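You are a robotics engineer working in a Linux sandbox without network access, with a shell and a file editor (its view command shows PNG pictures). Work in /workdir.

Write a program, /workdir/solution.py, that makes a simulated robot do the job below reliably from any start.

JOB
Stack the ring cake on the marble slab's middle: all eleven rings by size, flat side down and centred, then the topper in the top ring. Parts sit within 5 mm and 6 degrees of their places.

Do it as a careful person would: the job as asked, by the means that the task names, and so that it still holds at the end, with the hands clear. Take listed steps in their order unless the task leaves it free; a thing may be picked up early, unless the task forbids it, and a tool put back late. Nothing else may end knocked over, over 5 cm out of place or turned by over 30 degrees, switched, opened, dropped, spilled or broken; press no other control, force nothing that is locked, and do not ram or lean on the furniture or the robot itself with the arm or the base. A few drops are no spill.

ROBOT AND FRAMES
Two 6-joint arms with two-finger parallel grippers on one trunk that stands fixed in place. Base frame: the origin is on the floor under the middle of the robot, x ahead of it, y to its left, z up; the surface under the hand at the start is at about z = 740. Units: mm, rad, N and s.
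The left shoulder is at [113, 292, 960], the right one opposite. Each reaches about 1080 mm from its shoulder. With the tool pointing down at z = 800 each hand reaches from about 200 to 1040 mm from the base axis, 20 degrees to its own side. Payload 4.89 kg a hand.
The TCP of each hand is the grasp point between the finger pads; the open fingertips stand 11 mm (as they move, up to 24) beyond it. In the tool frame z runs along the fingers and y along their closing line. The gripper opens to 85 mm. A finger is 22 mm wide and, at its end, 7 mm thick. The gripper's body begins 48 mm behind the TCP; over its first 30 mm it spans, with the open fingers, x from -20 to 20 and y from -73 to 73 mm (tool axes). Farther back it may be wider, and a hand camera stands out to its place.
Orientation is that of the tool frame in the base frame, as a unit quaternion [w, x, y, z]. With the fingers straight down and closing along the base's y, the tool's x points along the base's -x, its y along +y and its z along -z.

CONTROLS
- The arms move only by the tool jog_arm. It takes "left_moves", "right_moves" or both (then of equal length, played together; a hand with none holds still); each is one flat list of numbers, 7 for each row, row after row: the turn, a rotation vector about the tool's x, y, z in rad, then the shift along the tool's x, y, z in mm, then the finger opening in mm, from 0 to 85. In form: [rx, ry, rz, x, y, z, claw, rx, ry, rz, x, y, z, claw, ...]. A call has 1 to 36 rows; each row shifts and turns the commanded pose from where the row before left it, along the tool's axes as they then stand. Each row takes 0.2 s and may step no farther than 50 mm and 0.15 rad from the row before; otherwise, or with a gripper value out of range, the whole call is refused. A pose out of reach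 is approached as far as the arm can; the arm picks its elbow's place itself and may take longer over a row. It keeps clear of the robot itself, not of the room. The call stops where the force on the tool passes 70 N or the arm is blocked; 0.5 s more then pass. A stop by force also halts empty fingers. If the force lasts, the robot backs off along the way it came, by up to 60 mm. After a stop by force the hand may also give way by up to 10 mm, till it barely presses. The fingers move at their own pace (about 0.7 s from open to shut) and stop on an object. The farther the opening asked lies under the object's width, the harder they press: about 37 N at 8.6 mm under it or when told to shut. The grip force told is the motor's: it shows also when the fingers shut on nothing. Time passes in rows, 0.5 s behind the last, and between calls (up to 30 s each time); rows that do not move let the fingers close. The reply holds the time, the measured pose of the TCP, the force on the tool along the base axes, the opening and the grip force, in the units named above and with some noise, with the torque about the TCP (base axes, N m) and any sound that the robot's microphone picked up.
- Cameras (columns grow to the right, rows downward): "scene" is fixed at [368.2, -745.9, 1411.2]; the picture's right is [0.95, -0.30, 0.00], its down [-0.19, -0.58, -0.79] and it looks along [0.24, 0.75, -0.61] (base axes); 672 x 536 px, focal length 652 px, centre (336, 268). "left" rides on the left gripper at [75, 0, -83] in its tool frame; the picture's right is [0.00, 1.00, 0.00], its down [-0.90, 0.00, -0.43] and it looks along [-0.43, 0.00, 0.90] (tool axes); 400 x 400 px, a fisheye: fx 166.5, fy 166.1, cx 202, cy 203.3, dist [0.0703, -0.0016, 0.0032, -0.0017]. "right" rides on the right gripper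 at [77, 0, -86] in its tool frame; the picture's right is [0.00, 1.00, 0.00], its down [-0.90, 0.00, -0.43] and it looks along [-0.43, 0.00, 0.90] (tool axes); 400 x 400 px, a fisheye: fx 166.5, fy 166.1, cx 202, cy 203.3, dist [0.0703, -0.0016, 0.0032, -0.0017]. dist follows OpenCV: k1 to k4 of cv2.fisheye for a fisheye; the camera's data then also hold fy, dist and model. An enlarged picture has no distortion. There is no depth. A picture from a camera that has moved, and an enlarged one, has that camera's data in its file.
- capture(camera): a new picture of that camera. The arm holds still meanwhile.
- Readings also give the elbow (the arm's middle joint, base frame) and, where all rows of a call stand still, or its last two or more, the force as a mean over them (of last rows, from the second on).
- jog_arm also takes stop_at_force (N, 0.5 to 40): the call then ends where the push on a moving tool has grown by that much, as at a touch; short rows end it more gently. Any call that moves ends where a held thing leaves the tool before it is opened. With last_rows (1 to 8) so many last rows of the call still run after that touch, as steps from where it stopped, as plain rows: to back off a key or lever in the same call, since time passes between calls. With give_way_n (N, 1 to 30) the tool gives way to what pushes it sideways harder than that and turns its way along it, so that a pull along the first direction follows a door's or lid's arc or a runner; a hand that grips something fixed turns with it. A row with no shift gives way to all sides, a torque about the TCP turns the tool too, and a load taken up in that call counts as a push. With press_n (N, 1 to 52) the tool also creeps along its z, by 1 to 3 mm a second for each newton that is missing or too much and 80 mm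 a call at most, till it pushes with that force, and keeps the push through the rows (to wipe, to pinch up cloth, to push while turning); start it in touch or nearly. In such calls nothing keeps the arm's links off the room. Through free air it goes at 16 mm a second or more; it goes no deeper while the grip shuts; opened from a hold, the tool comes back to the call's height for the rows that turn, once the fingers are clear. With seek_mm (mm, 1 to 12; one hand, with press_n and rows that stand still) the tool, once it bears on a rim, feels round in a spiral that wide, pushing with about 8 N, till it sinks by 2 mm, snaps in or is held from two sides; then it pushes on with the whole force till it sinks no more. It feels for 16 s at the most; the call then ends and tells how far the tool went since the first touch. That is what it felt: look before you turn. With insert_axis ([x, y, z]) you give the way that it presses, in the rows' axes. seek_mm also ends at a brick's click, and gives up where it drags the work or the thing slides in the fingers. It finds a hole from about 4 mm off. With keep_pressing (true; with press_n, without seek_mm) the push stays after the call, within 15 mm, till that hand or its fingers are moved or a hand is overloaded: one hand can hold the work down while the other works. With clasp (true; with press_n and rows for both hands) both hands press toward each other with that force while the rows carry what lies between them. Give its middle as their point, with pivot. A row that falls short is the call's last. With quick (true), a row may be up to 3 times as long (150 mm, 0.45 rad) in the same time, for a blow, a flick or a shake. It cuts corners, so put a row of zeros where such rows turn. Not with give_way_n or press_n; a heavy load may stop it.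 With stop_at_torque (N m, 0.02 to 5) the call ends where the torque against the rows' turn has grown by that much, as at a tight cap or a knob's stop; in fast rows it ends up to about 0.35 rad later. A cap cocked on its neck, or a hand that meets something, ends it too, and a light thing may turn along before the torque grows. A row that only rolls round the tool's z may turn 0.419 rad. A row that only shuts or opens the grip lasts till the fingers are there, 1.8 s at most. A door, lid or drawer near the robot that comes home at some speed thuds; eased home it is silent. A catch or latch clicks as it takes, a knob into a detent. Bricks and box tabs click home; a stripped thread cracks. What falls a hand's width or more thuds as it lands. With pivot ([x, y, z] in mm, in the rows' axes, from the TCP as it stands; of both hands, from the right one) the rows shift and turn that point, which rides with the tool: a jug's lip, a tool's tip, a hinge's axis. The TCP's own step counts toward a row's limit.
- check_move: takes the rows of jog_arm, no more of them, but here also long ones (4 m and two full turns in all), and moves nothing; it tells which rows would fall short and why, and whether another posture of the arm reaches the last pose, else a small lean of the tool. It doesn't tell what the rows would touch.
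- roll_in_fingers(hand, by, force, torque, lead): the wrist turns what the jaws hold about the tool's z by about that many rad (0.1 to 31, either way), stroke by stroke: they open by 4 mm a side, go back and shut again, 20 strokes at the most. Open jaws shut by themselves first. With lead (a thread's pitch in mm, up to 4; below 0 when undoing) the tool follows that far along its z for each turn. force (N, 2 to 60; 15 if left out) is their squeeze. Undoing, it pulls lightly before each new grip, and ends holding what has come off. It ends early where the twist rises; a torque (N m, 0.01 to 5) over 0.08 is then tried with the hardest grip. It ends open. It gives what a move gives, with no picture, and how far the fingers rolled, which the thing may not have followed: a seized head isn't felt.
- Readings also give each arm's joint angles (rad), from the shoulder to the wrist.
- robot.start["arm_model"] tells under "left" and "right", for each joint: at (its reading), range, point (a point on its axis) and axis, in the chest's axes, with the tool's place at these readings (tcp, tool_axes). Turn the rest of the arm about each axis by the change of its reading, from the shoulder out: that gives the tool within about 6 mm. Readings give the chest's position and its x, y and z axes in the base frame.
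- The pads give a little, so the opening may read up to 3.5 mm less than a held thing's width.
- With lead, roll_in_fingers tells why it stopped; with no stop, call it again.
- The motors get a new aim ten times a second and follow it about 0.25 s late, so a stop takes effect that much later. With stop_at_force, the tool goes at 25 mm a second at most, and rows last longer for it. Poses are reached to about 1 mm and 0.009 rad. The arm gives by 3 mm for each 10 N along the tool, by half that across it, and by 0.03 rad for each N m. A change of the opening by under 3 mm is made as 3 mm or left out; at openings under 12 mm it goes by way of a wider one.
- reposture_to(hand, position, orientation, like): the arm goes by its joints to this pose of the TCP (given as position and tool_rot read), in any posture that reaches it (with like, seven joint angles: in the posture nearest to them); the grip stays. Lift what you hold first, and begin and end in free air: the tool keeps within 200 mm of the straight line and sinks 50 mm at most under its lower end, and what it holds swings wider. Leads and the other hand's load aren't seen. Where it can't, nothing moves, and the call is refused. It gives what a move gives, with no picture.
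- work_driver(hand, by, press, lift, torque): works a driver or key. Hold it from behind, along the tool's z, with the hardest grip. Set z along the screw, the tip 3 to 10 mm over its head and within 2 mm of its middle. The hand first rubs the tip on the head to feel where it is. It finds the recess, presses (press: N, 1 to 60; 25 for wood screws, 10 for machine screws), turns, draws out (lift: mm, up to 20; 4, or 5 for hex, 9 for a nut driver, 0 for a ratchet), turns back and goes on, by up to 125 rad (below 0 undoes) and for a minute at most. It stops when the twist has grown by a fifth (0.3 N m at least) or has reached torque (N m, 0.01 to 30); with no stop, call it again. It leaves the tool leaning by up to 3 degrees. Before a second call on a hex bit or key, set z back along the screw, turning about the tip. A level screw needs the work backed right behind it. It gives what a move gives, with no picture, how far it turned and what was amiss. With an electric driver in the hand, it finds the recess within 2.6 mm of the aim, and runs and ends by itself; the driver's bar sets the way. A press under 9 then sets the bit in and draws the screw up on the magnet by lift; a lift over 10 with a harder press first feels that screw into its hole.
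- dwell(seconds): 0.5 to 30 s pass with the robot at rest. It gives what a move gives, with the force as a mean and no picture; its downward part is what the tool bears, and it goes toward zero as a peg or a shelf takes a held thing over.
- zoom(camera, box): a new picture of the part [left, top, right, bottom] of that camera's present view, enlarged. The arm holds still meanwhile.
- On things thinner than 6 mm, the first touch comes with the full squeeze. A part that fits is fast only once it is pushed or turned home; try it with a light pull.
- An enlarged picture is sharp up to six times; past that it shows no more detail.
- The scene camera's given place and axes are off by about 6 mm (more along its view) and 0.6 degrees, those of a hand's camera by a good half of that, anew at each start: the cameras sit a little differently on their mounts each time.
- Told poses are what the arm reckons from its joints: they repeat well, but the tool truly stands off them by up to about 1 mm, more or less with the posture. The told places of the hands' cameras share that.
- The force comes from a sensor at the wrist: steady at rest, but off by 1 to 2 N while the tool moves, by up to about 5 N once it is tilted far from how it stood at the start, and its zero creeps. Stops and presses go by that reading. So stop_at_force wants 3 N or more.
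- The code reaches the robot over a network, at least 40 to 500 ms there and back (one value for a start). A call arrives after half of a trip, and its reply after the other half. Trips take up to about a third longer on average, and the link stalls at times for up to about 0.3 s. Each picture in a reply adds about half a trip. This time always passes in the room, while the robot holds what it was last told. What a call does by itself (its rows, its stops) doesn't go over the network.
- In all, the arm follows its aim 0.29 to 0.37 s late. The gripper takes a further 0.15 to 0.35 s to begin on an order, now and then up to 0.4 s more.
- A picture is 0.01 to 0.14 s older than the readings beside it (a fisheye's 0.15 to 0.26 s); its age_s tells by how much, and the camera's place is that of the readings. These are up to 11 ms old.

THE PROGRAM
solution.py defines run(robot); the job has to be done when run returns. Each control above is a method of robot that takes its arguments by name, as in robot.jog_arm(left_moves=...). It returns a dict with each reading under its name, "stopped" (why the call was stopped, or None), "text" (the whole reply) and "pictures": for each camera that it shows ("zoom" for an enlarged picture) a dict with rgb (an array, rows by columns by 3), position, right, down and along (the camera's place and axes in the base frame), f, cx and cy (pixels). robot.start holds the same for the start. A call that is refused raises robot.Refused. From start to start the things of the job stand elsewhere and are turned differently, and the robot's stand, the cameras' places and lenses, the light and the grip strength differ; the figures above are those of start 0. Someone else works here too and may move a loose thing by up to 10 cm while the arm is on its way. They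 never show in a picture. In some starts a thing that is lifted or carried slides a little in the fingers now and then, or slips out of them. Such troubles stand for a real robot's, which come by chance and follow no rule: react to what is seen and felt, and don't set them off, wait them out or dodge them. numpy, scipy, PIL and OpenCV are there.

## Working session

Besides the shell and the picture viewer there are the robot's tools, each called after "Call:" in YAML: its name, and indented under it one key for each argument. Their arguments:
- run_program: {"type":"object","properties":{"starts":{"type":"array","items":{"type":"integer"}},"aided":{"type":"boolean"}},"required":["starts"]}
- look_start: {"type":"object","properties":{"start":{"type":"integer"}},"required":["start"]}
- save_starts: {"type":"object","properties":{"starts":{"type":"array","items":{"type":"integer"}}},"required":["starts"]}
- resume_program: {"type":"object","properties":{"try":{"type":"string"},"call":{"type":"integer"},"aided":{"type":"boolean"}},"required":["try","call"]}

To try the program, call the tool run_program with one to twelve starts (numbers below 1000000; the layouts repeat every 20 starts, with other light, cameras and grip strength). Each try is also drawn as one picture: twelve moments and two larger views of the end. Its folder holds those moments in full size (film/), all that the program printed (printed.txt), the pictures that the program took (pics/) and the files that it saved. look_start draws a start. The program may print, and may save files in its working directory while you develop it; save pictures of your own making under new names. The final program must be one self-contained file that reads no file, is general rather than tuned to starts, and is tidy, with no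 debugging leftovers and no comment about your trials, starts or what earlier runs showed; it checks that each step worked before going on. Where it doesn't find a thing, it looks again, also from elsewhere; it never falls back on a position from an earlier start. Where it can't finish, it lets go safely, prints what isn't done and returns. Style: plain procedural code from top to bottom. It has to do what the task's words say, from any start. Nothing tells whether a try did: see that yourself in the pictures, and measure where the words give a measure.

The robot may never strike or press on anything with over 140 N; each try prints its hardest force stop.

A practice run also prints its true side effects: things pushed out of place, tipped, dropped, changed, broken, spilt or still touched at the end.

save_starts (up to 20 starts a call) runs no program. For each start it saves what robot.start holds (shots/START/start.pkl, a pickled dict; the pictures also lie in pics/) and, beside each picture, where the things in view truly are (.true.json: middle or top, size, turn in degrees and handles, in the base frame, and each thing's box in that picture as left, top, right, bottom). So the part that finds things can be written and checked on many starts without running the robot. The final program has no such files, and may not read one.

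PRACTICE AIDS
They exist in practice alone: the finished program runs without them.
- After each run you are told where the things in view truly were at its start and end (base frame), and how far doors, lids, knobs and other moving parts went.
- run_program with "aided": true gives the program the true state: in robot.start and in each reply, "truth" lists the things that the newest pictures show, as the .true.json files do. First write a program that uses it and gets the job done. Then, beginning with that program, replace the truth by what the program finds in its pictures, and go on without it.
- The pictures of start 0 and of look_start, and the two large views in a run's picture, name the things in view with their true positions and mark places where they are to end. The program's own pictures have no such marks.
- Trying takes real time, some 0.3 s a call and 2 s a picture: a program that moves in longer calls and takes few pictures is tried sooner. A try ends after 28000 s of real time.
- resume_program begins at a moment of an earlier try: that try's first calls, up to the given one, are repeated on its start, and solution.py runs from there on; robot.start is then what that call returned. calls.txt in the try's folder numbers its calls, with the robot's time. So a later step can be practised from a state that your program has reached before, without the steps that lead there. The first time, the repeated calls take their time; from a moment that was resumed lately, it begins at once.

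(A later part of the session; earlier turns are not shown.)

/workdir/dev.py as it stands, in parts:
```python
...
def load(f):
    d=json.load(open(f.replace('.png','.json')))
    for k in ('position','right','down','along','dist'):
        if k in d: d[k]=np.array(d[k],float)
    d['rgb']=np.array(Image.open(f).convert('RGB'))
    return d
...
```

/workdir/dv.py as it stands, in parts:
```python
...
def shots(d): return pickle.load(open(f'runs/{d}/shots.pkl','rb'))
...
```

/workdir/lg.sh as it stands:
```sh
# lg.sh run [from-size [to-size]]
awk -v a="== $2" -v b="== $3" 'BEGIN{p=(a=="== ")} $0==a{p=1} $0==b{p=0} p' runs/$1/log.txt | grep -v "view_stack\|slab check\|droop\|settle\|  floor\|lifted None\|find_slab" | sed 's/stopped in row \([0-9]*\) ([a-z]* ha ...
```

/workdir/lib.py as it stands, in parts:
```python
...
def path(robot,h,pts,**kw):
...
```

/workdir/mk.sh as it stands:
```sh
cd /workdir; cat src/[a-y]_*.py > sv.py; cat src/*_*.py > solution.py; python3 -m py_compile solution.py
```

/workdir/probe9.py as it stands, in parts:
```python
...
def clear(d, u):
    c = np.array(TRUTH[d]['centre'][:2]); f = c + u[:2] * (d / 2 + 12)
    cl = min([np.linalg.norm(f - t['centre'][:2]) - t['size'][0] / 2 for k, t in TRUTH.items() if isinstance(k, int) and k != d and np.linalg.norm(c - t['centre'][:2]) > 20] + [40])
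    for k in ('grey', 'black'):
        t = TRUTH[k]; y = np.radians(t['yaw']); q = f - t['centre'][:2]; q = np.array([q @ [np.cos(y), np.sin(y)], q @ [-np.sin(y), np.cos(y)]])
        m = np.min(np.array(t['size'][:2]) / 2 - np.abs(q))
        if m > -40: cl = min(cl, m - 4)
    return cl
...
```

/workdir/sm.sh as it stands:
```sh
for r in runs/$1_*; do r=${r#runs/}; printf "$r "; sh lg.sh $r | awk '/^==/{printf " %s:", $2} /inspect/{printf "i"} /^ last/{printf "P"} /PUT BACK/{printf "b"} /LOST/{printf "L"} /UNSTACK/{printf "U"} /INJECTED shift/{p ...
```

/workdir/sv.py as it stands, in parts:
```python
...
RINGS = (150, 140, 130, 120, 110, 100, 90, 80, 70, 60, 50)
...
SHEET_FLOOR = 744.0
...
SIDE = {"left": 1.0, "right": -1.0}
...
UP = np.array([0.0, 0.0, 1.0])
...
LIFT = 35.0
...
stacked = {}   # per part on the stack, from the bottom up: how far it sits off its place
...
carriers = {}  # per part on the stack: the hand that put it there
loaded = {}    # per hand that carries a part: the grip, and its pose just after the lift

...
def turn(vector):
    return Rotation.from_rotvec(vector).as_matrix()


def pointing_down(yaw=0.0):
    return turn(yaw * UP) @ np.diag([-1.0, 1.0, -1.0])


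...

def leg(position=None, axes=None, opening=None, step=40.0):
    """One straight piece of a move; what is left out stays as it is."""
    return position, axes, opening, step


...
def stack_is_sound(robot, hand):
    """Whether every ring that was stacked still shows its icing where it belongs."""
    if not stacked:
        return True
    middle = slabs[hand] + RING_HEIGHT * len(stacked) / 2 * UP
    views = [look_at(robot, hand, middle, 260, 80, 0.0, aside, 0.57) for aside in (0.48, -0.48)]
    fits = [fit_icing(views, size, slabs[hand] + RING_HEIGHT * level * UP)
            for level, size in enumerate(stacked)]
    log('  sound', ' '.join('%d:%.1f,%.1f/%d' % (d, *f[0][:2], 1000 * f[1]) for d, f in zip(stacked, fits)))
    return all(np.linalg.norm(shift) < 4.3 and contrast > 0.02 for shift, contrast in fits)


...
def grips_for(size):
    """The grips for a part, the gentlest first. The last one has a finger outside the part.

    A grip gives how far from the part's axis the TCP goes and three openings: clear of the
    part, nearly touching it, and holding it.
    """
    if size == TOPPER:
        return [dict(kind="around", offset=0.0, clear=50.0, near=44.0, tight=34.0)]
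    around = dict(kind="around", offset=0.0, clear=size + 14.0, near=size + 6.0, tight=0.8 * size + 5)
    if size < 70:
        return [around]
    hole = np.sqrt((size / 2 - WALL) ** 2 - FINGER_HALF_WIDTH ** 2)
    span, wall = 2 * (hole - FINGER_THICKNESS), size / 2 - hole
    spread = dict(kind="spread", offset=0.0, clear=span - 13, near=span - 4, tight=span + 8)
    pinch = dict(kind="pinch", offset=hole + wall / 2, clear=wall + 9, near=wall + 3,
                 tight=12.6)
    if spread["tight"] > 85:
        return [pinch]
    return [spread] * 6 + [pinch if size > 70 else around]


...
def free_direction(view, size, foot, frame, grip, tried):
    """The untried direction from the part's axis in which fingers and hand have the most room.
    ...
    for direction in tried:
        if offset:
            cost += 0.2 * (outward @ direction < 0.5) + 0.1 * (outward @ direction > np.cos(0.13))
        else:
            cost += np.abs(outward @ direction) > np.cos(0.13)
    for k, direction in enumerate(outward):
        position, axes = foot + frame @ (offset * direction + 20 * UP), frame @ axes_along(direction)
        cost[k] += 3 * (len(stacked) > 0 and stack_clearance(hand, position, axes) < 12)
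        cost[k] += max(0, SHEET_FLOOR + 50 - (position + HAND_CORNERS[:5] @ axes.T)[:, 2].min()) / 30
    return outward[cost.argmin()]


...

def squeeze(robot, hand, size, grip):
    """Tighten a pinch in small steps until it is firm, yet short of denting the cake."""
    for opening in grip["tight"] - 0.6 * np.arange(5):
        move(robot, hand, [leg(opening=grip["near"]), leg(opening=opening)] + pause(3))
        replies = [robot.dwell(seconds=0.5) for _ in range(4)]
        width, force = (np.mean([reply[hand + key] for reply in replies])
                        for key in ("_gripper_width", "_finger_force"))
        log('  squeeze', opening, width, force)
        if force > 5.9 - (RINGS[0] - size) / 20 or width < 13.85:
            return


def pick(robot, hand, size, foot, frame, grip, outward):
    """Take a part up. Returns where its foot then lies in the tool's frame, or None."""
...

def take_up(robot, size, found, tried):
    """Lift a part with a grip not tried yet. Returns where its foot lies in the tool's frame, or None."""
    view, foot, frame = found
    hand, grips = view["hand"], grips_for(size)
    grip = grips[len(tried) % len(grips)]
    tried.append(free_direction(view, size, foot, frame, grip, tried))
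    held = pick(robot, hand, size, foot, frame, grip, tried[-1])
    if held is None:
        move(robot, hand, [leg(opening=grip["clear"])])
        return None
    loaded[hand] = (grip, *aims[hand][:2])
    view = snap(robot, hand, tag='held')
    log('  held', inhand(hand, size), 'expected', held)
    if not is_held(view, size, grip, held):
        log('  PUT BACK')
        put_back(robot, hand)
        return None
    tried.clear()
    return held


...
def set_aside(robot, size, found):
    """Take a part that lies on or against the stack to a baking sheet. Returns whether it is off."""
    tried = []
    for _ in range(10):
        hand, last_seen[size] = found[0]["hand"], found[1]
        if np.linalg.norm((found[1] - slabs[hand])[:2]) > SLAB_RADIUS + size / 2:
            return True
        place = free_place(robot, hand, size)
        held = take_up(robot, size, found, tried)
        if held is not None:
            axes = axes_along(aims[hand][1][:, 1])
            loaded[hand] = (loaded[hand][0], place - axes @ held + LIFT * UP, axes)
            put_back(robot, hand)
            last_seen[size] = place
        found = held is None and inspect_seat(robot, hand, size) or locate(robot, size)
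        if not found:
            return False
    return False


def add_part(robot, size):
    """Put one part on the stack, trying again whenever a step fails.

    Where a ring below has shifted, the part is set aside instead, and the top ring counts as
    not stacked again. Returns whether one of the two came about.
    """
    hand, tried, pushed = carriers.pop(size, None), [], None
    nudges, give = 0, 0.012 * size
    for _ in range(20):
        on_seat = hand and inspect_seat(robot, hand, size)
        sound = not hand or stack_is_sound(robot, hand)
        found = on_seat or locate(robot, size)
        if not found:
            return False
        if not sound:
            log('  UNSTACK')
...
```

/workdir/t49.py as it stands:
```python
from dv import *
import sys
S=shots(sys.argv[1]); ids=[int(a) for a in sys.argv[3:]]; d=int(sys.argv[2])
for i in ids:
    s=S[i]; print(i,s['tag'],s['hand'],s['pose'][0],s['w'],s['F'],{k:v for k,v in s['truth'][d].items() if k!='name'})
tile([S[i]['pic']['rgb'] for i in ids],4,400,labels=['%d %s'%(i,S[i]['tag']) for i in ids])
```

```bash
cd /workdir && for r in runs/053_*; do echo $r; grep -E "EXP|OVAL|last spread" $r/log.txt | sed 's/ size.*//; s/  last spread dir \S* \(ph \S*\).*/\1/; s/   OVAL//; s/EXP//; s/  */ /g' | awk '/wider/{printf "\n"} {printf "%s |", $0}'; echo; done
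```

```text
runs/053_start103

 wider 0.2 oval 0.26 share 1.00 |ph -6 | 120 0 True w79.6 F0.0 true [-0.1 0.5 10.4] tilt 0 | after w79.6 F0.0 true [-0.1 0.5 10.4] tilt 0 |
 wider 0.2 oval 0.26 share 1.00 |ph -6 | 120 1.50 True w81.2 F0.2 true [ 0.3 -1.1 9.5] tilt 0 | after w81.2 F0.0 true [ 0.3 -1.1 9.5] tilt 0 |
 wider 0.2 oval 0.23 share 1.00 |ph -8 | 120 3 True w82.8 F0.0 true [ 0.7 1. 10.2] tilt 0 | after w82.8 F0.1 true [ 0.7 1. 10.2] tilt 0 |
 wider 0.3 oval 0.23 share 1.00 |ph -8 | 120 4.50 False w58.4 F0.0 true [ 0.1 -1. 69.3] tilt 0 |
 wider 0.3 oval 0.25 share 1.00 |ph -10 | 120 6 True w86.3 F0.2 true [ 0.1 -0.6 5.1] tilt 0 | after w86.3 F0.0 true [ 1.1 -0.6 5.1] tilt 0 |
 wider 0.2 oval 0.28 share 1.00 |
 wider 0.4 oval 0.24 share 1.00 |ph -2 | 110 0 True w69.2 F0.1 true [ 0.1 1.2 12.1] tilt 0 | after w69.2 F0.0 true [ 0.1 0.2 11.1] tilt 0 |
 wider 0.4 oval 0.22 share 1.00 |ph -2 | 110 1.50 True w70.4 F0.0 true [-0.4 -0. 13.7] tilt 0 | after w70.4 F0.1 true [-0.4 -0. 12.7] tilt 0 |
 wider 0.4 oval 0.22 share 1.00 |ph -2 | 110 3 True w72.8 F0.1 true [-0.2 -0.1 11.7] tilt 0 | after w72.0 F0.1 true [-1.2 -0.1 46.7] tilt 0 |
 wider 0.4 oval 0.22 share 1.00 |ph -2 | 110 4.50 True w72.8 F0.0 true [-0.8 -0.4 12. ] tilt 0 | after w72.8 F0.0 true [ 0.2 -0.4 13. ] tilt 0 |
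 wider 0.4 oval 0.29 share 1.00 |ph -2 | 110 6 True w74.4 F0.2 true [-0.9 0. 12.8] tilt 0 | after w74.4 F0.0 true [-0.9 0. 12.8] tilt 0 |
 wider 0.4 oval 0.24 share 1.00 |
 wider 0.5 oval 0.54 share 1.00 |ph -6 | 100 0 True w57.6 F0.1 true [-0.2 -0.1 14.9] tilt 0 | after w57.6 F0.1 true [-0.2 -0.1 13.9] tilt 0 |
 wider 0.5 oval 0.55 share 1.00 |ph -6 | 100 1.50 True w59.6 F0.0 true [-0.3 1.5 14.9] tilt 0 | after w59.6 F0.0 true [-0.3 1.5 14.9] tilt 0 |
 wider 0.5 oval 0.55 share 1.00 |ph 2 | 100 3 True w60.8 F0.1 true [-0.7 1.1 14.9] tilt 0 | after w60.8 F0.2 true [-0.5 -0.3 14.9] tilt 0 |
 wider 0.4 oval 0.54 share 1.00 |ph 4 | 100 4.50 True w62.0 F0.0 true [-0.6 -0. 13.7] tilt 0 | after w62.0 F0.0 true [-0.6 -0. 13.7] tilt 0 |
 wider 0.5 oval 0.49 share 1.00 |ph 4 | 100 6 True w65.2 F0.0 true [-0.1 0.3 13.7] tilt 0 | after w65.2 F0.0 true [-0.1 0.3 13.7] tilt 0 |
 wider 0.5 oval 0.51 share 1.00 |
 wider 0.5 oval 0.39 share 1.00 |ph 1 | 90 0 False w27.2 F0.2 true [ 0.2 -0.4 75.1] tilt 0 |
 wider 0.5 oval 0.37 share 1.00 |ph 8 | 90 1.50 True w48.8 F0.1 true [-0.7 0.4 15.3] tilt 0 | after w48.8 F0.1 true [-0.7 -0.6 16.3] tilt 0 |
 wider 0.5 oval 0.38 share 1.00 |ph 8 | 90 3 True w50.4 F0.2 true [-0.3 0.5 15.3] tilt 0 | after w50.4 F0.1 true [-0.3 0.5 15.3] tilt 0 |
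 wider 0.5 oval 0.33 share 1.00 |ph 10 | 90 4.50 True w53.2 F0.0 true [ 0.3 0.8 15.4] tilt 0 | after w53.2 F0.2 true [ 0.3 -0.2 15.4] tilt 0 |
 wider 0.5 oval 0.40 share 1.00 |ph 10 | 90 6 True w54.5 F0.1 true [-0.2 -0.6 14.4] tilt 0 | after w54.5 F0.1 true [-0.2 -0.6 14.4] tilt 0 |
 wider 0.5 oval 0.35 share 1.00 |
 wider 0.6 oval 0.60 share 1.00 |ph 10 | 80 0 True w37.6 F0.1 true [ 0.5 0.1 15.9] tilt 0 | after w37.6 F0.1 true [ 0.5 0.1 16.9] tilt 0 |
 wider 0.6 oval 0.60 share 1.00 |ph 10 | 80 1.50 True w38.8 F0.0 true [ 0. 0.2 16.9] tilt 0 | after w38.8 F0.0 true [ 0. 0.2 16.9] tilt 0 |
 wider 0.6 oval 0.58 share 1.00 |ph 10 | 80 3 True w40.4 F0.1 true [-0.4 0.1 15.7] tilt 0 | after w40.4 F0.0 true [-0.4 0.1 14.7] tilt 0 |
 wider 0.7 oval 0.56 share 1.00 |ph 10 | 80 4.50 True w40.8 F0.0 true [-0.5 0.8 17. ] tilt 0 | after w40.8 F0.1 true [-0.5 0.8 17. ] tilt 0 |
 wider 0.6 oval 0.65 share 1.00 |ph 10 | 80 6 True w43.6 F0.0 true [-0.2 0.5 15.9] tilt 1 | after w43.6 F0.1 true [-0.2 0.5 15.9] tilt 1 |
 wider 0.6 oval 0.58 share 1.00 |
runs/053_start109

 wider 0.4 oval 0.34 share 1.00 |ph -2 | 120 0 True w80.0 F0.0 true [0. 0.1 7.6] tilt 1 | after w80.0 F0.1 true [0. 0.1 8.6] tilt 1 |
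 wider 0.4 oval 0.34 share 1.00 |ph -2 | 120 1.50 True w82.5 F0.1 true [0.5 0. 7.5] tilt 1 | after w82.5 F0.0 true [0.5 0. 7.5] tilt 1 |
 wider 0.4 oval 0.32 share 1.00 |ph -2 | 120 3 True w82.0 F0.0 true [ 1.7 0.8 10.4] tilt 0 | after w82.0 F0.1 true [ 0.7 0.8 10.4] tilt 0 |
 wider 0.4 oval 0.36 share 1.00 |ph -6 | 120 4.50 False w58.5 F0.1 true [-0.1 -0.1 69.3] tilt 0 |
 wider 0.4 oval 0.31 share 1.00 |ph -3 | 120 6 False w58.5 F0.1 true [ 0.9 0. 68.9] tilt 0 |
 wider 0.4 oval 0.35 share 1.00 |
 wider 0.5 oval 0.28 share 1.00 |ph 4 | 110 0 True w70.0 F0.1 true [ 0.1 0.8 11.2] tilt 0 | after w70.0 F0.1 true [ 0.1 0.8 11.2] tilt 0 |
 wider 0.5 oval 0.29 share 1.00 |ph -8 | 110 1.50 False w48.0 F0.1 true [-1.4 2. 73.4] tilt 0 |
 wider 0.5 oval 0.28 share 1.00 |ph 5 | 110 3 False w47.5 F0.0 true [-0.3 1.3 73.2] tilt 0 |
 wider 0.4 oval 0.31 share 1.00 |ph -10 | 110 4.50 False w48.5 F0.1 true [-0.3 0.2 73.1] tilt 0 |
 wider 0.5 oval 0.28 share 1.00 |ph 2 | 110 6 True w76.8 F0.1 true [ 0.2 0.4 10.1] tilt 2 | after w76.8 F0.1 true [ 0.2 0.4 10.1] tilt 2 |
 wider 0.6 oval 0.26 share 1.00 |
 wider 0.5 oval 0.56 share 1.00 |ph -8 | 100 0 False w37.2 F0.1 true [-0.4 -0.2 72.8] tilt 0 |
 wider 0.6 oval 0.56 share 1.00 |ph -1 | 100 1.50 True w61.2 F0.1 true [-0.1 -0. 13.6] tilt 0 | after w61.2 F0.1 true [-0.1 -0. 13.6] tilt 0 |
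 wider 0.6 oval 0.56 share 1.00 |ph 0 | 100 3 True w62.8 F0.0 true [ 0.2 -0.3 11.5] tilt 2 | after w62.8 F0.1 true [ 0.2 -0.3 11.5] tilt 2 |
 wider 0.5 oval 0.57 share 1.00 |ph 0 | 100 4.50 True w64.8 F0.1 true [ 0.1 0.1 12.5] tilt 1 | after w64.8 F0.0 true [ 0.1 0.1 12.5] tilt 1 |
 wider 0.5 oval 0.56 share 1.00 |ph 0 | 100 6 True w66.5 F0.1 true [-0.9 0.4 10.5] tilt 2 | after w66.5 F0.0 true [-0.9 0.4 10.5] tilt 2 |
 wider 0.7 oval 0.61 share 1.00 |
 wider 0.5 oval 0.40 share 1.00 |ph -9 | 90 0 True w49.2 F0.1 true [ 0.3 0.5 15.5] tilt 0 | after w49.2 F0.1 true [ 0.3 0.5 15.5] tilt 0 |
 wider 0.6 oval 0.34 share 1.00 |ph -9 | 90 1.50 True w50.0 F0.1 true [-0.1 0.8 15.7] tilt 0 | after w50.0 F0.1 true [-0.1 0.8 15.7] tilt 0 |
 wider 0.7 oval 0.33 share 1.00 |ph 11 | 90 3 True w52.5 F0.0 true [ 0.4 0.8 15.3] tilt 0 | after w52.5 F0.0 true [ 0.4 0.8 15.3] tilt 0 |
 wider 0.5 oval 0.34 share 1.00 |ph -6 | 90 4.50 True w53.5 F0.0 true [-0.5 0.5 14.2] tilt 1 | after w53.5 F0.0 true [ 0.4 1. 14.2] tilt 1 |
 wider 0.6 oval 0.38 share 1.00 |ph -10 | 90 6 True w55.5 F0.0 true [ 1.3 0.1 14.6] tilt 1 | after w55.5 F0.0 true [ 1.3 0.1 14.6] tilt 1 |
 wider 0.5 oval 0.38 share 1.00 |
 wider 0.7 oval 0.53 share 1.00 |ph 5 | 80 0 True w38.0 F0.0 true [-0. -0.1 16.9] tilt 0 | after w38.0 F0.0 true [-0. -0.1 15.9] tilt 0 |
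 wider 0.7 oval 0.60 share 1.00 |ph 0 | 80 1.50 True w39.2 F0.1 true [ 0.3 -0.3 15.7] tilt 1 | after w39.2 F0.1 true [ 0.3 -0.3 14.7] tilt 1 |
 wider 0.7 oval 0.56 share 1.00 |ph -0 | 80 3 True w41.5 F0.0 true [-0.2 0.4 15.8] tilt 0 | after w41.5 F0.0 true [-0.2 0.4 15.8] tilt 0 |
 wider 0.7 oval 0.58 share 1.00 |ph 0 | 80 4.50 True w42.8 F0.0 true [ 0. -0.5 14.9] tilt 2 | after w42.8 F0.1 true [ 0. -0.5 14.9] tilt 2 |
 wider 0.7 oval 0.59 share 1.00 |ph -8 | 80 6 True w44.8 F0.0 true [ 0.5 -1.4 14.8] tilt 2 | after w44.8 F0.1 true [ 0.9 -0.4 14.8] tilt 2 |
 wider 0.7 oval 0.59 share 1.00 |
```

```bash
cd /workdir && ls src && sh mk.sh && cat > t52.py <<'E'
import glob,pickle,numpy as np,sys
np.set_printoptions(precision=0,suppress=True,linewidth=200)
PARTS=(150,140,130,120,110,100,90,80,70,60,50,36)
# real (not injected) losses between 'held' and 'over': where did the part land
n=0
for f in sorted(glob.glob('runs/0*/shots.pkl')):
    r=f.split('/')[1]
    if int(r[:3])<28 or int(r[:3])>48: continue
    if 'INJECTED drop' in open(f.replace('shots.pkl','log.txt')).read(): continue
    S=pickle.load(open(f,'rb'))
    for a,b in zip(S,S[1:]):
        if a['tag']=='held' and b['tag']=='over' and len(a['stacked'])<12:
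            d=PARTS[len(a['stacked'])]
            if d not in b['truth']: continue
            n+=1
            p,q=np.array(a['truth'][d]['centre']),np.array(b['truth'][d]['centre'])
            if np.linalg.norm(q-b['pose'][0])>d/2+25 and (b['pose'][0][2]-q[2])>40:
                print(r,d,'w',a['w'],'moved',q-p,'from slab %.0f'%np.linalg.norm((q-b['truth']['marble']['centre'])[:2]),'tilt',b['truth'][d]['tilt'])
print(n)
E
python3 t52.py
```

```text
a_head.py
b_move.py
c_see.py
d_job.py
z_dev.py
033_start3 80 w 38.0 moved [  6. -74. -35.] from slab 318 tilt 0
037_start5 110 w 69.7 moved [ -1.   0. -35.] from slab 276 tilt 0
038_start8 90 w 48.4 moved [-10. 213. -35.] from slab 178 tilt 0
040_start8 140 w 14.0 moved [-67. 152. -17.] from slab 230 tilt 0
047_start107 130 w 14.4 moved [ 19.   8. -34.] from slab 247 tilt 0
047_start107 100 w 59.6 moved [  1.   0. -35.] from slab 281 tilt 0
047_start109 110 w 70.0 moved [  1.   0. -35.] from slab 257 tilt 0
047_start109 110 w 70.0 moved [  3.  -2. -35.] from slab 262 tilt 0
294
```

```bash
cd /workdir && python3 - <<'E'
def sub(p, pairs):
    s=open(p).read()
    for a,b in pairs:
        assert s.count(a)==1,(p,a,s.count(a)); s=s.replace(a,b)
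    open(p,'w').write(s)
sub('src/a_head.py',[('''loaded = {} ''','''attempts = {}  # per part: the places and directions in which it was gripped
loaded = {} ''')])
sub('src/b_move.py',[('''def leg(''','''def overreach(hand, position, axes):
    """About how far a pose lies beyond the arm's reach; below 0 where it is within."""
    wrist = position - 242 * axes[:, 2] - (60, SIDE[hand] * 420, 960)
    link = np.cross(axes[:, 2], np.cross(UP, wrist))
    return np.linalg.norm(wrist - 100 * link / np.linalg.norm(link)) - 825


def leg(''')])
sub('src/d_job.py',[
('''    pinch = dict(kind="pinch", offset=hole + wall / 2, clear=wall + 9, near=wall + 3,
                 tight=12.6)
    if spread["tight"] > 85:
        return [pinch]
    return [spread] * 6 + [pinch if size > 70 else around]''',
'''    pinches = [dict(kind="pinch", offset=hole + wall / 2, clear=wall + 9, near=wall + 3,
                    tight=wall - squash) for squash in (2.85, 2.95, 3.05)]
    if spread["tight"] > 85:
        return pinches
    return [spread] * 6 + [pinches[0] if size > 70 else around]'''),
('''        cost[k] += max(0, SHEET_FLOOR + 50''','''        cost[k] += max(0, overreach(hand, position + LIFT * frame @ UP, axes)) / 10
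        cost[k] += max(0, SHEET_FLOOR + 50'''),
('''def squeeze(robot, hand, size, grip):''','''def squeeze(robot, hand, grip):'''),
('''    for opening in grip["tight"] - 0.6 * np.arange(5):
''','''    opening = grip["tight"] - 1.0
    for _ in range(7):
'''),
('''        if force > 5.9 - (RINGS[0] - size) / 20 or width < 13.85:
            return
''','''        if force > 6.5 or width < grip["tight"] + 0.12:
            return
        opening -= min(width - grip["tight"], 0.35)
'''),
('''squeeze(robot, hand, size, grip)
    elif''','''squeeze(robot, hand, grip)
    elif'''),
('''def take_up(robot, size, found, tried):''','''def take_up(robot, size, found):'''),
('''    grip = grips[len(tried) % len(grips)]
    tried.append(free_direction(view, size, foot, frame, grip, tried))
    held = pick(robot, hand, size, foot, frame, grip, tried[-1])
''','''    tried = [way for spot, way in attempts.setdefault(size, []) if np.linalg.norm(spot - foot) < 15]
    grip = grips[len(tried) % len(grips)]
    outward = free_direction(view, size, foot, frame, grip, tried)
    attempts[size].append((foot, outward))
    held = pick(robot, hand, size, foot, frame, grip, outward)
'''),
('''    tried.clear()
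    return held''','''    return held'''),
('''    tried = []
    for _ in range(10):''','''    for _ in range(10):'''),
('''        held = take_up(robot, size, found, tried)
        if held is not None:
            axes''','''        held = take_up(robot, size, found)
        if held is not None:
            axes'''),
('''    hand, tried, pushed = carriers.pop(size, None), [], None
    nudges, give = 0, 0.012 * size''','''    hand = carriers.pop(size, None)
    nudges, give, pushed = 0, 0.012 * size, None'''),
('''take_up(robot, size, found, tried)''','''take_up(robot, size, found)'''),
('''    return all(np.linalg.norm(shift) < 4.3 and contrast > 0.02 for shift, contrast in fits)''',
'''    return all(contrast > 0.02 and (np.linalg.norm(shift) < 4.3 or np.linalg.norm(shift - noted) < 2.5)
               for (shift, contrast), noted in zip(fits, stacked.values()))'''),
])
E
sh mk.sh && echo "SHIFT['sizes']=[140,100,50]" >> solution.py && python3 - <<'E'
import sys; sys.path.insert(0,'/workdir')
from sv import *
print(overreach('left',np.array([852.4,68.9,862]),turn([0,.37,0])@pointing_down()), overreach('left',np.array([745,68.9,840]),turn([0,.37,0])@pointing_down()), overreach('right',np.array([910,-271,800]),pointing_down()), overreach('left',np.array([1040*np.cos(.35),1040*np.sin(.35),800]),pointing_down()))
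E
```

```text
43.442702097965366 -58.05362476719506 -57.645531928030664 -1.770028853382314
```

Call:
run_program:
  starts: [110,111,112,113]
  aided: true

```text
start 110: the program ran to its end; ended at 1840 s after 951 calls; force stops 0; side effects: none; picture: runs/054_start110/film.png
truly, at the start (base frame, mm): marble cake slab middle [733.0, 70.0, 749.0], turned -93.0 degrees; cake ring middle [837.0, 442.0, 752.0], turned 92.0 degrees; cake ring middle [848.0, -271.0, 752.0], turned 130.0 degrees; cake ring middle [719.0, 307.0, 752.0], turned 172.0 degrees; cake ring middle [718.0, -131.0, 752.0], turned -150.0 degrees; cake ring middle [864.0, -121.0, 752.0], turned -110.0 degrees; cake ring middle [883.0, 279.0, 752.0], turned 27.0 degrees; cake ring middle [713.0, -305.0, 752.0], turned -30.0 degrees; cake ring middle [690.0, 466.0, 752.0], turned 12.0 degrees; cake ring middle [837.0, 442.0, 752.0], turned 52.0 degrees; cake ring middle [848.0, -271.0, 752.0], turned 90.0 degrees; cake ring middle [719.0, 307.0, 752.0], turned 132.0 degrees; chocolate topper middle [663.0, -221.0, 765.0], turned 90.0 degrees; grey baking sheet middle [782.0, 379.0, 744.0], turned -88.0 degrees; black baking sheet middle [788.0, -205.0, 744.0], turned -90.0 degrees
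truly, at the end (base frame, mm): marble cake slab middle [733.0, 70.0, 749.0], turned -93.0 degrees; cake ring middle [733.0, 71.0, 766.0], turned 93.0 degrees; cake ring middle [734.0, 72.0, 782.0], turned 164.0 degrees; cake ring middle [734.0, 70.0, 798.0], turned 171.0 degrees; cake ring middle [732.0, 71.0, 814.0], turned -150.0 degrees; cake ring middle [733.0, 72.0, 830.0], turned -110.0 degrees; cake ring middle [734.0, 71.0, 846.0], turned 27.0 degrees; cake ring middle [733.0, 72.0, 862.0], turned -30.0 degrees; cake ring middle [735.0, 71.0, 878.0], turned 12.0 degrees; cake ring middle [736.0, 71.0, 894.0], turned 52.0 degrees; cake ring middle [733.0, 71.0, 910.0], turned 91.0 degrees; cake ring middle [731.0, 73.0, 926.0], turned 135.0 degrees; chocolate topper middle [731.0, 73.0, 943.0], turned 94.0 degrees; grey baking sheet middle [782.0, 379.0, 744.0], turned -88.0 degrees
The cake is stacked.

start 111: the program ran to its end; ended at 732 s after 349 calls; force stops 0; side effects: cake ring0 broken; picture: runs/054_start111/film.png
truly, at the start (base frame, mm): marble cake slab middle [607.0, -71.0, 749.0], turned -176.0 degrees; cake ring middle [796.0, 275.0, 752.0], turned 90.0 degrees; cake ring middle [797.0, -414.0, 752.0], turned 131.0 degrees; cake ring middle [672.0, 145.0, 752.0], turned 170.0 degrees; cake ring middle [665.0, -276.0, 752.0], turned -149.0 degrees; cake ring middle [811.0, -264.0, 752.0], turned -109.0 degrees; cake ring middle [820.0, 125.0, 752.0], turned -70.0 degrees; cake ring middle [663.0, -450.0, 752.0], turned -29.0 degrees; cake ring middle [650.0, 305.0, 752.0], turned 10.0 degrees; cake ring middle [796.0, 275.0, 752.0], turned 50.0 degrees; cake ring middle [797.0, -414.0, 752.0], turned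 91.0 degrees; cake ring middle [672.0, 145.0, 752.0], turned 130.0 degrees; chocolate topper middle [611.0, -367.0, 765.0], turned 91.0 degrees; grey baking sheet middle [738.0, 215.0, 744.0], turned -90.0 degrees; black baking sheet middle [736.0, -349.0, 744.0], turned -89.0 degrees
truly, at the end (base frame, mm): marble cake slab middle [607.0, -71.0, 749.0], turned -176.0 degrees; cake ring middle [626.0, -82.0, 766.0], turned 94.0 degrees; cake ring middle [797.0, -414.0, 752.0], turned 131.0 degrees; cake ring middle [672.0, 145.0, 752.0], turned 170.0 degrees; cake ring middle [665.0, -276.0, 752.0], turned -149.0 degrees; cake ring middle [811.0, -264.0, 752.0], turned -109.0 degrees; cake ring middle [820.0, 125.0, 752.0], turned -70.0 degrees; cake ring middle [663.0, -450.0, 752.0], turned -29.0 degrees; cake ring middle [650.0, 305.0, 752.0], turned 10.0 degrees; cake ring middle [790.0, 281.0, 752.0], turned 49.0 degrees; cake ring middle [797.0, -414.0, 752.0], turned 91.0 degrees; cake ring middle [672.0, 145.0, 752.0], turned 130.0 degrees; chocolate topper middle [611.0, -367.0, 765.0], turned 91.0 degrees; black baking sheet middle [736.0, -349.0, 744.0], turned -89.0 degrees; grey baking sheet middle [738.0, 215.0, 744.0], turned -90.0 degrees
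Not finished: a part could not be found or seated. Not stacked: 150 mm ring, 140 mm ring, 130 mm ring, 120 mm ring, 110 mm ring, 100 mm ring, 90 mm ring, 80 mm ring, 70 mm ring, 60 mm ring, 50 mm ring, topper.

start 112: the program ran to its end; ended at 1065 s after 569 calls; force stops 0; side effects: none; picture: runs/054_start112/film.png
truly, at the start (base frame, mm): marble cake slab middle [657.0, 41.0, 749.0], turned -93.0 degrees; cake ring middle [787.0, 389.0, 752.0], turned 94.0 degrees; cake ring middle [786.0, -328.0, 752.0], turned 125.0 degrees; cake ring middle [672.0, 251.0, 752.0], turned 174.0 degrees; cake ring middle [669.0, -177.0, 752.0], turned -155.0 degrees; cake ring middle [815.0, -180.0, 752.0], turned -115.0 degrees; cake ring middle [821.0, 241.0, 752.0], turned -66.0 degrees; cake ring middle [649.0, -350.0, 752.0], turned -35.0 degrees; cake ring middle [638.0, 419.0, 752.0], turned -159.0 degrees; cake ring middle [787.0, 389.0, 752.0], turned 54.0 degrees; cake ring middle [786.0, -328.0, 752.0], turned 85.0 degrees; cake ring middle [672.0, 251.0, 752.0], turned 134.0 degrees; chocolate topper middle [606.0, -262.0, 765.0], turned 85.0 degrees; grey baking sheet middle [733.0, 325.0, 744.0], turned -86.0 degrees; black baking sheet middle [732.0, -257.0, 744.0], turned -95.0 degrees
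truly, at the end (base frame, mm): marble cake slab middle [657.0, 41.0, 749.0], turned -93.0 degrees; cake ring middle [657.0, 41.0, 766.0], turned 94.0 degrees; cake ring middle [657.0, 44.0, 782.0], turned 126.0 degrees; cake ring middle [657.0, 41.0, 798.0], turned 174.0 degrees; cake ring middle [658.0, 42.0, 814.0], turned -155.0 degrees; cake ring middle [657.0, 43.0, 830.0], turned -116.0 degrees; cake ring middle [658.0, 39.0, 846.0], turned -67.0 degrees; cake ring middle [656.0, 42.0, 862.0], turned -34.0 degrees; cake ring middle [656.0, 41.0, 878.0], turned -158.0 degrees; cake ring middle [657.0, 41.0, 894.0], turned 54.0 degrees; cake ring middle [657.0, 42.0, 910.0], turned 85.0 degrees; cake ring middle [658.0, 43.0, 926.0], turned 134.0 degrees; chocolate topper middle [658.0, 43.0, 943.0], turned 85.0 degrees; grey baking sheet middle [733.0, 325.0, 744.0], turned -86.0 degrees; black baking sheet middle [732.0, -257.0, 744.0], turned -95.0 degrees
The cake is stacked.

start 113: the program ran to its end; ended at 705 s after 360 calls; force stops 0; side effects: cake ring2 broken; picture: runs/054_start113/film.png
truly, at the start (base frame, mm): marble cake slab middle [606.0, -6.0, 749.0], turned -88.0 degrees; cake ring middle [695.0, 326.0, 752.0], turned 88.0 degrees; cake ring middle [698.0, -371.0, 752.0], turned 130.0 degrees; cake ring middle [567.0, 199.0, 752.0], turned 168.0 degrees; cake ring middle [568.0, -231.0, 752.0], turned -150.0 degrees; cake ring middle [714.0, -221.0, 752.0], turned -110.0 degrees; cake ring middle [715.0, 175.0, 752.0], turned -72.0 degrees; cake ring middle [563.0, -405.0, 752.0], turned -30.0 degrees; cake ring middle [550.0, 360.0, 752.0], turned 8.0 degrees; cake ring middle [695.0, 326.0, 752.0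], turned 48.0 degrees; cake ring middle [698.0, -371.0, 752.0], turned 90.0 degrees; cake ring middle [567.0, 199.0, 752.0], turned 128.0 degrees; chocolate topper middle [513.0, -321.0, 765.0], turned 90.0 degrees; grey baking sheet middle [635.0, 267.0, 744.0], turned -92.0 degrees; black baking sheet middle [638.0, -305.0, 744.0], turned -90.0 degrees
truly, at the end (base frame, mm): marble cake slab middle [606.0, -6.0, 749.0], turned -88.0 degrees; cake ring middle [604.0, -7.0, 766.0], turned 81.0 degrees; cake ring middle [608.0, -9.0, 782.0], turned 121.0 degrees; cake ring middle [701.0, -373.0, 752.0], turned 152.0 degrees; cake ring middle [568.0, -231.0, 752.0], turned -150.0 degrees; cake ring middle [714.0, -221.0, 752.0], turned -110.0 degrees; cake ring middle [715.0, 175.0, 752.0], turned -72.0 degrees; cake ring middle [564.0, -406.0, 751.0], turned -24.0 degrees; cake ring middle [550.0, 360.0, 752.0], turned 8.0 degrees; cake ring middle [695.0, 326.0, 752.0], turned 48.0 degrees; cake ring middle [701.0, -373.0, 752.0], turned 90.0 degrees; cake ring middle [567.0, 199.0, 752.0], turned 128.0 degrees; chocolate topper middle [513.0, -321.0, 765.0], turned 90.0 degrees; black baking sheet middle [638.0, -305.0, 744.0], turned -90.0 degrees; grey baking sheet middle [635.0, 267.0, 744.0], turned -92.0 degrees
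Not finished: a part could not be found or seated. Not stacked: 130 mm ring, 120 mm ring, 110 mm ring, 100 mm ring, 90 mm ring, 80 mm ring, 70 mm ring, 60 mm ring, 50 mm ring, topper.
```

```bash
cd /workdir && sh sm.sh 054; sh lg.sh 054_start111 | grep -v "calib" | cut -c1-110 | head -75
```

```text
054_start110 ! 150:. 140:iP#ofs 130:iPofsUPblfsPbfsPi 140:fiP!ob!fiP!ob!f. 130:. 120:. 110:!. 100:iP#of 90:iPofsUPi 100:fi. 90:. 80:. 70:. 60:. 50:iPliP#of 36:iPofsUPi 50:fii. 36:.
054_start111  150:iPliPiPiPofiiiiiiiiPiiiiiiiiPliiiiiiiiiii GAVEUP
054_start112  150:. 140:iP#ofs 130:iPofsUPi 140:fsnfsnfsnfs 130:. 120:. 110:. 100:iP#ofs 90:iPofsUPi 100:fsnfs 90:. 80:. 70:. 60:. 50:iP#ofs 36:.
054_start113  150:. 140:iP#ofs 130:iPofsUPlfsPbfiPi 140:fiUPi 150:fsnfs 140:iP. 130:iiiii GAVEUP
== 150
 inspect 150 left [795. 275.5 742.6] tilt 0.2 wider 0.5 share 1.00 err [-1. 0.5 -1.4] tt 0
 last pinch dir 156 ph -1 [ 1.1 -0.2 0. ] wider 1.0 share 0.66 err [0.1 0.3]
 squeeze 13.18 15.82 3.30
 squeeze 12.83 13.23 20.05
 lifted LEFT5 w13.0 F0.1
 inspect 150 left [783.1 280. 746.8] tilt 10.3 wider -3.8 share 0.63 err [-9.6 3.3 2.7] tt 0
 last pinch dir 5 ph 5 [-7. 4.7 0. ] wider 0.8 share 0.25 err [-17.8 8.8]
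 inspect 150 left [785.5 279.7 746.8] tilt 10.3 wider -3.7 share 0.65 err [-10.2 3. 2.7] tt 0
 last pinch dir 22 ph -0 [-3.7 1.7 -0. ] wider -2.4 share 0.22 err [-15.2 5.5]
 inspect 150 left [786.9 279.8 746.5] tilt 10.3 wider -3.5 share 0.65 err [-9.9 3.1 2.4] tt 0
 last pinch dir 45 ph 0 [ 1.4 -0.4 0. ] wider -0.5 share 0.27 err [-9.7 3.4]
 squeeze 13.18 14.00 5.38
 held true [-14.2 -45.6 19. ] tilt 1 
 over None w14.0 F5.2 true [-16. -44.3 25.1] tilt 8 off [26. 5.] z [809.0, 848.0] tilt 8
 down None [0. 0. 0.] [-0.2, -0.6, 0.8] w14.0 F5.1
 flat [11.3 1.2 0. ] wider -5.2 share 0.37 off [19. -2.] z [758.0, 774.0] tilt 0
 inspect: nothing at [786.9 279.8 746.5]
 inspect 150 right [625.3 -75. 767.2] tilt 12.7 wider -0.2 share 0.41 err [-2.5 -2. 9. ] tt 0
 inspect 150 right [625.2 -74.9 767.1] tilt 12.9 wider -0.4 share 0.41 err [-2.6 -1.8 8.9] tt 0
 inspect 150 right [623.3 -75.3 769. ] tilt 17.0 wider -2.0 share 0.44 err [-5. -2.2 10.7] tt 0
 inspect 150 right [624.6 -75.1 767.9] tilt 14.8 wider -0.6 share 0.42 err [-3.5 -2. 9.6] tt 0
 inspect 150 right [626.1 -75. 766.5] tilt 11.8 wider 0.8 share 0.39 err [-1.6 -1.9 8.4] tt 0
 inspect: nothing at [ 796.3 -419.4 744. ]
 inspect 150 right [617.5 -71.7 758.4] tilt 9.4 wider -1.0 share 0.60 err [-7.2 0.9 0.3] tt 0
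 last pinch dir -85 ph -2 [0.3 3.7 0. ] wider 1.9 share 0.27 err [-8.2 5. ]
 inspect 150 right [622.9 -75.2 769. ] tilt 17.2 wider -2.5 share 0.44 err [-5.5 -2.1 10.6] tt 0
 inspect 150 right [623.1 -75.3 769.2] tilt 17.1 wider -2.6 share 0.45 err [-5.2 -2.2 10.9] tt 0
 inspect 150 right [625.3 -74.9 766.6] tilt 12.7 wider 0.1 share 0.40 err [-2.5 -1.8 8.4] tt 0
 inspect 150 right [624.5 -75. 767.8] tilt 14.4 wider -1.2 share 0.42 err [-3.5 -2. 9.6] tt 0
 inspect 150 right [624.7 -75. 767.9] tilt 14.1 wider -0.7 share 0.42 err [-3.2 -2. 9.6] tt 0
 inspect: nothing at [ 721.6 -188.2 796.3]
 inspect 150 left [612.2 -68.4 756.4] tilt 28.6 wider -0.5 share 0.54 err [-17.4 6. -2.6] tt 0
 inspect 150 right [617.7 -71.9 758.6] tilt 9.8 wider -1.1 share 0.63 err [-7. 0.6 0.5] tt 0
 last pinch dir -107 ph -1 [1.6 0.1 0. ] wider 0.1 share 0.35 err [-6.7 1.2]
 squeeze 13.08 14.03 3.90
 lifted LEFT1 w14.0 F4.3
 inspect 150 right [623. -82.1 755.8] tilt 1.3 wider -3.9 share 0.48 err [-3.1 -0.3 -2.2] tt 0
 inspect 150 right [615.7 -79.9 760.1] tilt 6.8 wider -9.1 share 0.68 err [-9.4 1.7 2. ] tt 0
 inspect 150 right [615.3 -80. 759.9] tilt 6.8 wider -8.9 share 0.69 err [-9.9 1.6 1.9] tt 0
 inspect: nothing at [ 780.1 -269. 758. ]
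 inspect 150 right [615.8 -79.8 759.7] tilt 6.8 wider -8.8 share 0.67 err [-9.4 1.8 1.7] tt 0
 inspect 150 right [615.4 -79.8 760.2] tilt 6.8 wider -9.2 share 0.68 err [-9.8 1.8 2.2] tt 0
 inspect 150 right [615.5 -79.8 760. ] tilt 6.7 wider -8.9 share 0.67 err [-9.7 1.8 2. ] tt 0
 inspect 150 right [615.9 -79.8 759.8] tilt 6.7 wider -8.7 share 0.65 err [-9.3 1.8 1.7] tt 0
 inspect 150 right [615.9 -79.7 759.8] tilt 6.8 wider -8.8 share 0.65 err [-9.3 1.9 1.8] tt 0
 inspect 150 right [615.3 -79.9 760.1] tilt 6.7 wider -9.1 share 0.69 err [-9.8 1.6 2. ] tt 0
 inspect: nothing at [790.5 130.6 756. ]
GAVE UP
clock 731.80 pictures 141
```

```bash
cd /workdir && sh lg.sh 054_start113 | grep -v "calib" | cut -c1-110 | head -95
```

```text
== 150
 inspect 150 left [694.2 325.4 743.2] tilt 0.2 wider 0.7 share 1.00 err [-0.8 -0.6 -0.8] tt 0
 last pinch dir 154 ph -1 [1.6 0.5 0. ] wider 1.5 share 0.75 err [ 0.8 -0.1]
 squeeze 13.18 14.12 6.93
 held true [ 0.6 -65.7 17.8] tilt 1 
 over None w14.0 F6.6 true [ -0.8 -67.2 17. ] tilt 2 off [0. 0.] z [824.0, 848.0] tilt 2
 down None [0. 0. 0.] [-0.3, 0.0, -0.8] w14.0 F6.3
 flat [ 0.9 -0.1 0. ] wider 1.0 share 1.00 off [1. 0.] z [758.0, 774.0] tilt 0
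 seat [ 0.7 -0.3 -0.9] tilt 0.5 wider 0.9 share 1.00
== 140
 inspect 140 right [ 698.8 -372.5 743.6] tilt 0.2 wider 0.4 share 1.00 err [ 0.8 -1.6 -0.4] tt 0
 last pinch dir 175 ph 0 [ 0.9 -0.9 0. ] wider 0.9 share 0.65 err [ 1.7 -2.5]
 squeeze 13.28 14.50 4.65
 squeeze 13.06 14.50 4.93
 squeeze 12.85 14.50 5.45
 squeeze 12.63 14.25 5.97
 held true [ -0.5 -60.5 17.7] tilt 0 
 INJECTED shift [ 1.3 12.3]
 over None w14.5 F5.7 true [ -0.4 -62.2 17.3] tilt 2 off [ 3. 11.] z [836.0, 858.0] tilt 2
 down None [0. 0. 0.] [0.2, -0.4, -0.5] w14.5 F5.6
 flat [1.3 7.6 0. ] wider -7.5 share 0.64 off [ 2. 12.] z [774.0, 790.0] tilt 0
 seat [ 1.7 12.2 -0.8] tilt 0.4 wider 0.1 share 0.96
 sound 150:0.0,0.0/51
== 130
 inspect 130 left [566.6 199. 742.9] tilt 0.4 wider 0.8 share 1.00 err [-0.5 -0. -1.1] tt 0
 last pinch dir -123 ph 1 [ 1.1 0.2 -0. ] wider 1.7 share 0.81 err [0.7 0.2]
 squeeze 13.40 14.50 5.15
 held true [-0.8 56.6 16.8] tilt 0 
 over None w14.5 F4.5 true [ 1.5 55.3 17.5] tilt 2 off [-3. -1.] z [847.0, 869.0] tilt 2
 down None [0. 0. 0.] [-0.4, 0.4, -0.7] w14.5 F5.1
 flat [-0.9 4.5 0. ] wider -7.8 share 0.63 off [-2. -1.] z [790.0, 806.0] tilt 0
 seat [-2.4 -0.7 -1.1] tilt 0.1 wider 0.8 share 0.97
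 sound 150:0.7,-0.7/59 140:7.3,4.0/16
 UNSTACK
 free_place 130 567.25 199.41 3.40
 last pinch dir -28 ph 6 [ 1. -2.6 -0. ] wider -0.1 share 0.46 err [ 0.6 -0.3]
 squeeze 13.40 14.50 3.17
 lifted LEFT8 w14.0 F3.3
 flat [2.1 1.3 0. ] wider -12.5 share 0.52 off [ 2. -6.] z [790.0, 806.0] tilt 0
 seat [ 1.6 -6.2 -1. ] tilt 0.1 wider 0.8 share 0.99
 free_place 130 567.19 199.38 3.38
 last pinch dir 7 ph -2 [ 0.1 -3.3 0. ] wider -0.8 share 0.55 err [-0.9 -0.3]
 squeeze 13.30 14.50 5.65
 squeeze 13.10 15.75 4.25
 squeeze 12.75 13.35 1.43
 held true [ -9.2 -52.6 42.6] tilt 38 
 PUT BACK
 down None [0. 0. 0.] [-1.0, 0.3, 0.2] w13.1 F1.2
 flat [6.6 1.8 0. ] wider 5.3 share 0.52 off [ 3. -8.] z [755.0, 837.0] tilt 23
 inspect 130 right [616. -1.7 781.3] tilt 9.2 wider 0.8 share 0.65 err [ 7.2 13.5 -6.8] tt 23
 free_place 130 701.55 -373.06 11.90
 last pinch dir -43 ph -9 [-0.2 -4. 0. ] wider 1.5 share 0.24 err [6.8 8.3]
 squeeze 13.30 13.60 3.75
 held true [-0.1 55.5 9.3] tilt 19 
 down None [0. 0. 0.] [0.3, -0.5, -0.3] w13.1 F3.5
 inspect 130 right [ 708.5 -375.5 741.8] tilt 8.7 wider 0.1 share 0.61 err [ 9.6 -3. -2.3] tt 0
== 140
 flat [8.4 9.2 0. ] wider 9.7 share 0.62 off [20. 18.] z [774.0, 790.0] tilt 0
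 sound 150:7.3,8.0/14
 inspect 140 right [626.6 10.7 772.9] tilt 0.4 wider 0.2 share 0.99 err [ 0.5 -1.3 -1.1] tt 0
 UNSTACK
 free_place 140 563.46 -406.09 173.06
 last pinch dir -55 ph 3 [0.6 0.5 0. ] wider 0.4 share 0.55 err [ 1.2 -0.8]
 squeeze 13.28 14.12 5.70
 held true [ 0.1 61.8 19.5] tilt 1 
 down stopped in row 11 (right hand): the force on the tool changed by as much as was asked; the commanded pos
 inspect 140 right [ 562.5 -403.2 746. ] tilt 1.9 wider 0.5 share 1.00 err [ 0.5 -1.9 -1. ] tt 2
== 150
 flat [10.7 11.4 0. ] wider 1.0 share 1.00 off [10. 11.] z [758.0, 774.0] tilt 0
 seat [10.5 11.4 -1.3] tilt 0.1 wider 1.0 share 1.00
 nudged None [-0.4, -0.1, -1.1]
 flat [-1.6 -0.2 0. ] wider 1.0 share 1.00 off [-2. -1.] z [758.0, 774.0] tilt 0
 seat [-1.6 -0.3 -1.3] tilt 0.4 wider 1.2 share 1.00
== 140
 inspect 140 right [ 562.5 -402.9 746.2] tilt 2.0 wider 0.4 share 1.00 err [ 0.5 -1.7 -0.9] tt 2
 last pinch dir -58 ph 0 [ 1.4 3. -0. ] wider 1.0 share 0.56 err [1.9 1.1]
 inspect 140 right [ 562.4 -402.9 746.7] tilt 1.9 wider 0.0 share 1.00 err [ 0.4 -1.7 -0.3] tt 2
 last pinch dir -80 ph 0 [0.9 1.2 0. ] wider -0.4 share 0.61 err [ 1.3 -0.8]
 squeeze 13.18 15.20 12.05
 held true [-0.6 61.8 20. ] tilt 2 
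 over None w14.0 F6.6 true [ 0.4 61.8 21.3] tilt 2 off [ 1. -2.] z [832.0, 853.0] tilt 2
 down stopped in row 16 (right hand): the force on the tool changed by as much as was asked; the commanded pos
 flat [ 1.5 -2.1 0. ] wider 0.0 share 1.00 off [ 2. -3.] z [774.0, 790.0] tilt 0
 seat [ 1.2 -2.2 -0.8] tilt 0.5 wider 0.0 share 0.99
 sound 150:-2.0,0.0/54
== 130
 inspect 130 right [ 703.9 -377. 750.2] tilt 8.7 wider -5.9 share 0.71 err [ 4. -4.5 6.1] tt 0
 inspect 130 right [ 703.8 -376.9 749.8] tilt 8.6 wider -5.7 share 0.71 err [ 3.8 -4.4 5.7] tt 0
 inspect: nothing at [607.8 19.6 790. ]
 inspect: nothing at [589.4 7.5 790. ]
 inspect 130 right [ 703.9 -376.6 749.2] tilt 8.2 wider -5.0 share 0.70 err [ 4. -4.1 5.1] tt 0
GAVE UP
clock 705.20 pictures 114
```

```bash
cd /workdir && sed -n 24,46p runs/054_start111/calls.txt | tr '\n' ';'; grep -n "floor" runs/054_start111/log.txt | head -1; python3 t49.py 054_start111 150 10 13 14 15; cat > solution.py <<'E'
def run(robot):
    def show(tag, r): print(tag, r['clock'], r['left_gripper_width'], r['left_finger_force'], r['left_ft_force'], r['left_position'], r['stopped'])
    show('start', robot.start)
    def rows(*ws): return [v for w in ws for v in (0, 0, 0, 0, 0, 0, w)]
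    for cmd in (13.18, 12.83):
        show('jog', robot.jog_arm(left_moves=rows(20.03, cmd, cmd, cmd, cmd)))
        for _ in range(4): show('  dwell', robot.dwell(seconds=0.5))
E
```

```text
24 51.0 s zoom;25 55.8 s jog_arm;26 56.0 s zoom;27 59.1 s jog_arm;28 59.4 s zoom;29 63.6 s jog_arm;30 63.8 s capture;31 65.0 s jog_arm;32 68.0 s jog_arm;33 69.6 s jog_arm;34 72.6 s jog_arm;35 73.8 s dwell;36 75.0 s dwell;37 76.2 s dwell;38 77.5 s dwell;39 80.5 s jog_arm;40 81.8 s dwell;41 83.0 s dwell;42 84.2 s dwell;43 85.5 s dwell;44 87.0 s jog_arm;45 88.4 s jog_arm;46 90.8 s jog_arm;8:  floor True 0.17
10 look_at/inspect left [801.2 350.7 874.4] 85.3 0.1 {'centre': [796.0, 275.0, 752.0], 'size': [150.0, 150.0, 16.0], 'yaw': 90.0, 'tilt': 0, 'foot_top_z': [744.0, 760.0]}
13 last left [733.9 302.2 795.3] 25.9 0.1 {'centre': [796.0, 275.0, 752.0], 'size': [150.0, 150.0, 16.0], 'yaw': 90.0, 'tilt': 0, 'foot_top_z': [744.0, 760.0]}
14 look_at/inspect left [800.2 351.  874.9] 85.3 0.1 {'centre': [794.0, 276.0, 752.0], 'size': [150.0, 150.0, 16.0], 'yaw': 90.0, 'tilt': 0, 'foot_top_z': [744.0, 760.0]}
15 look_at/look_aslant left [847.  213.4 869.5] 85.3 0.0 {'centre': [794.0, 276.0, 752.0], 'size': [150.0, 150.0, 16.0], 'yaw': 90.0, 'tilt': 0, 'foot_top_z': [744.0, 760.0]}
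```

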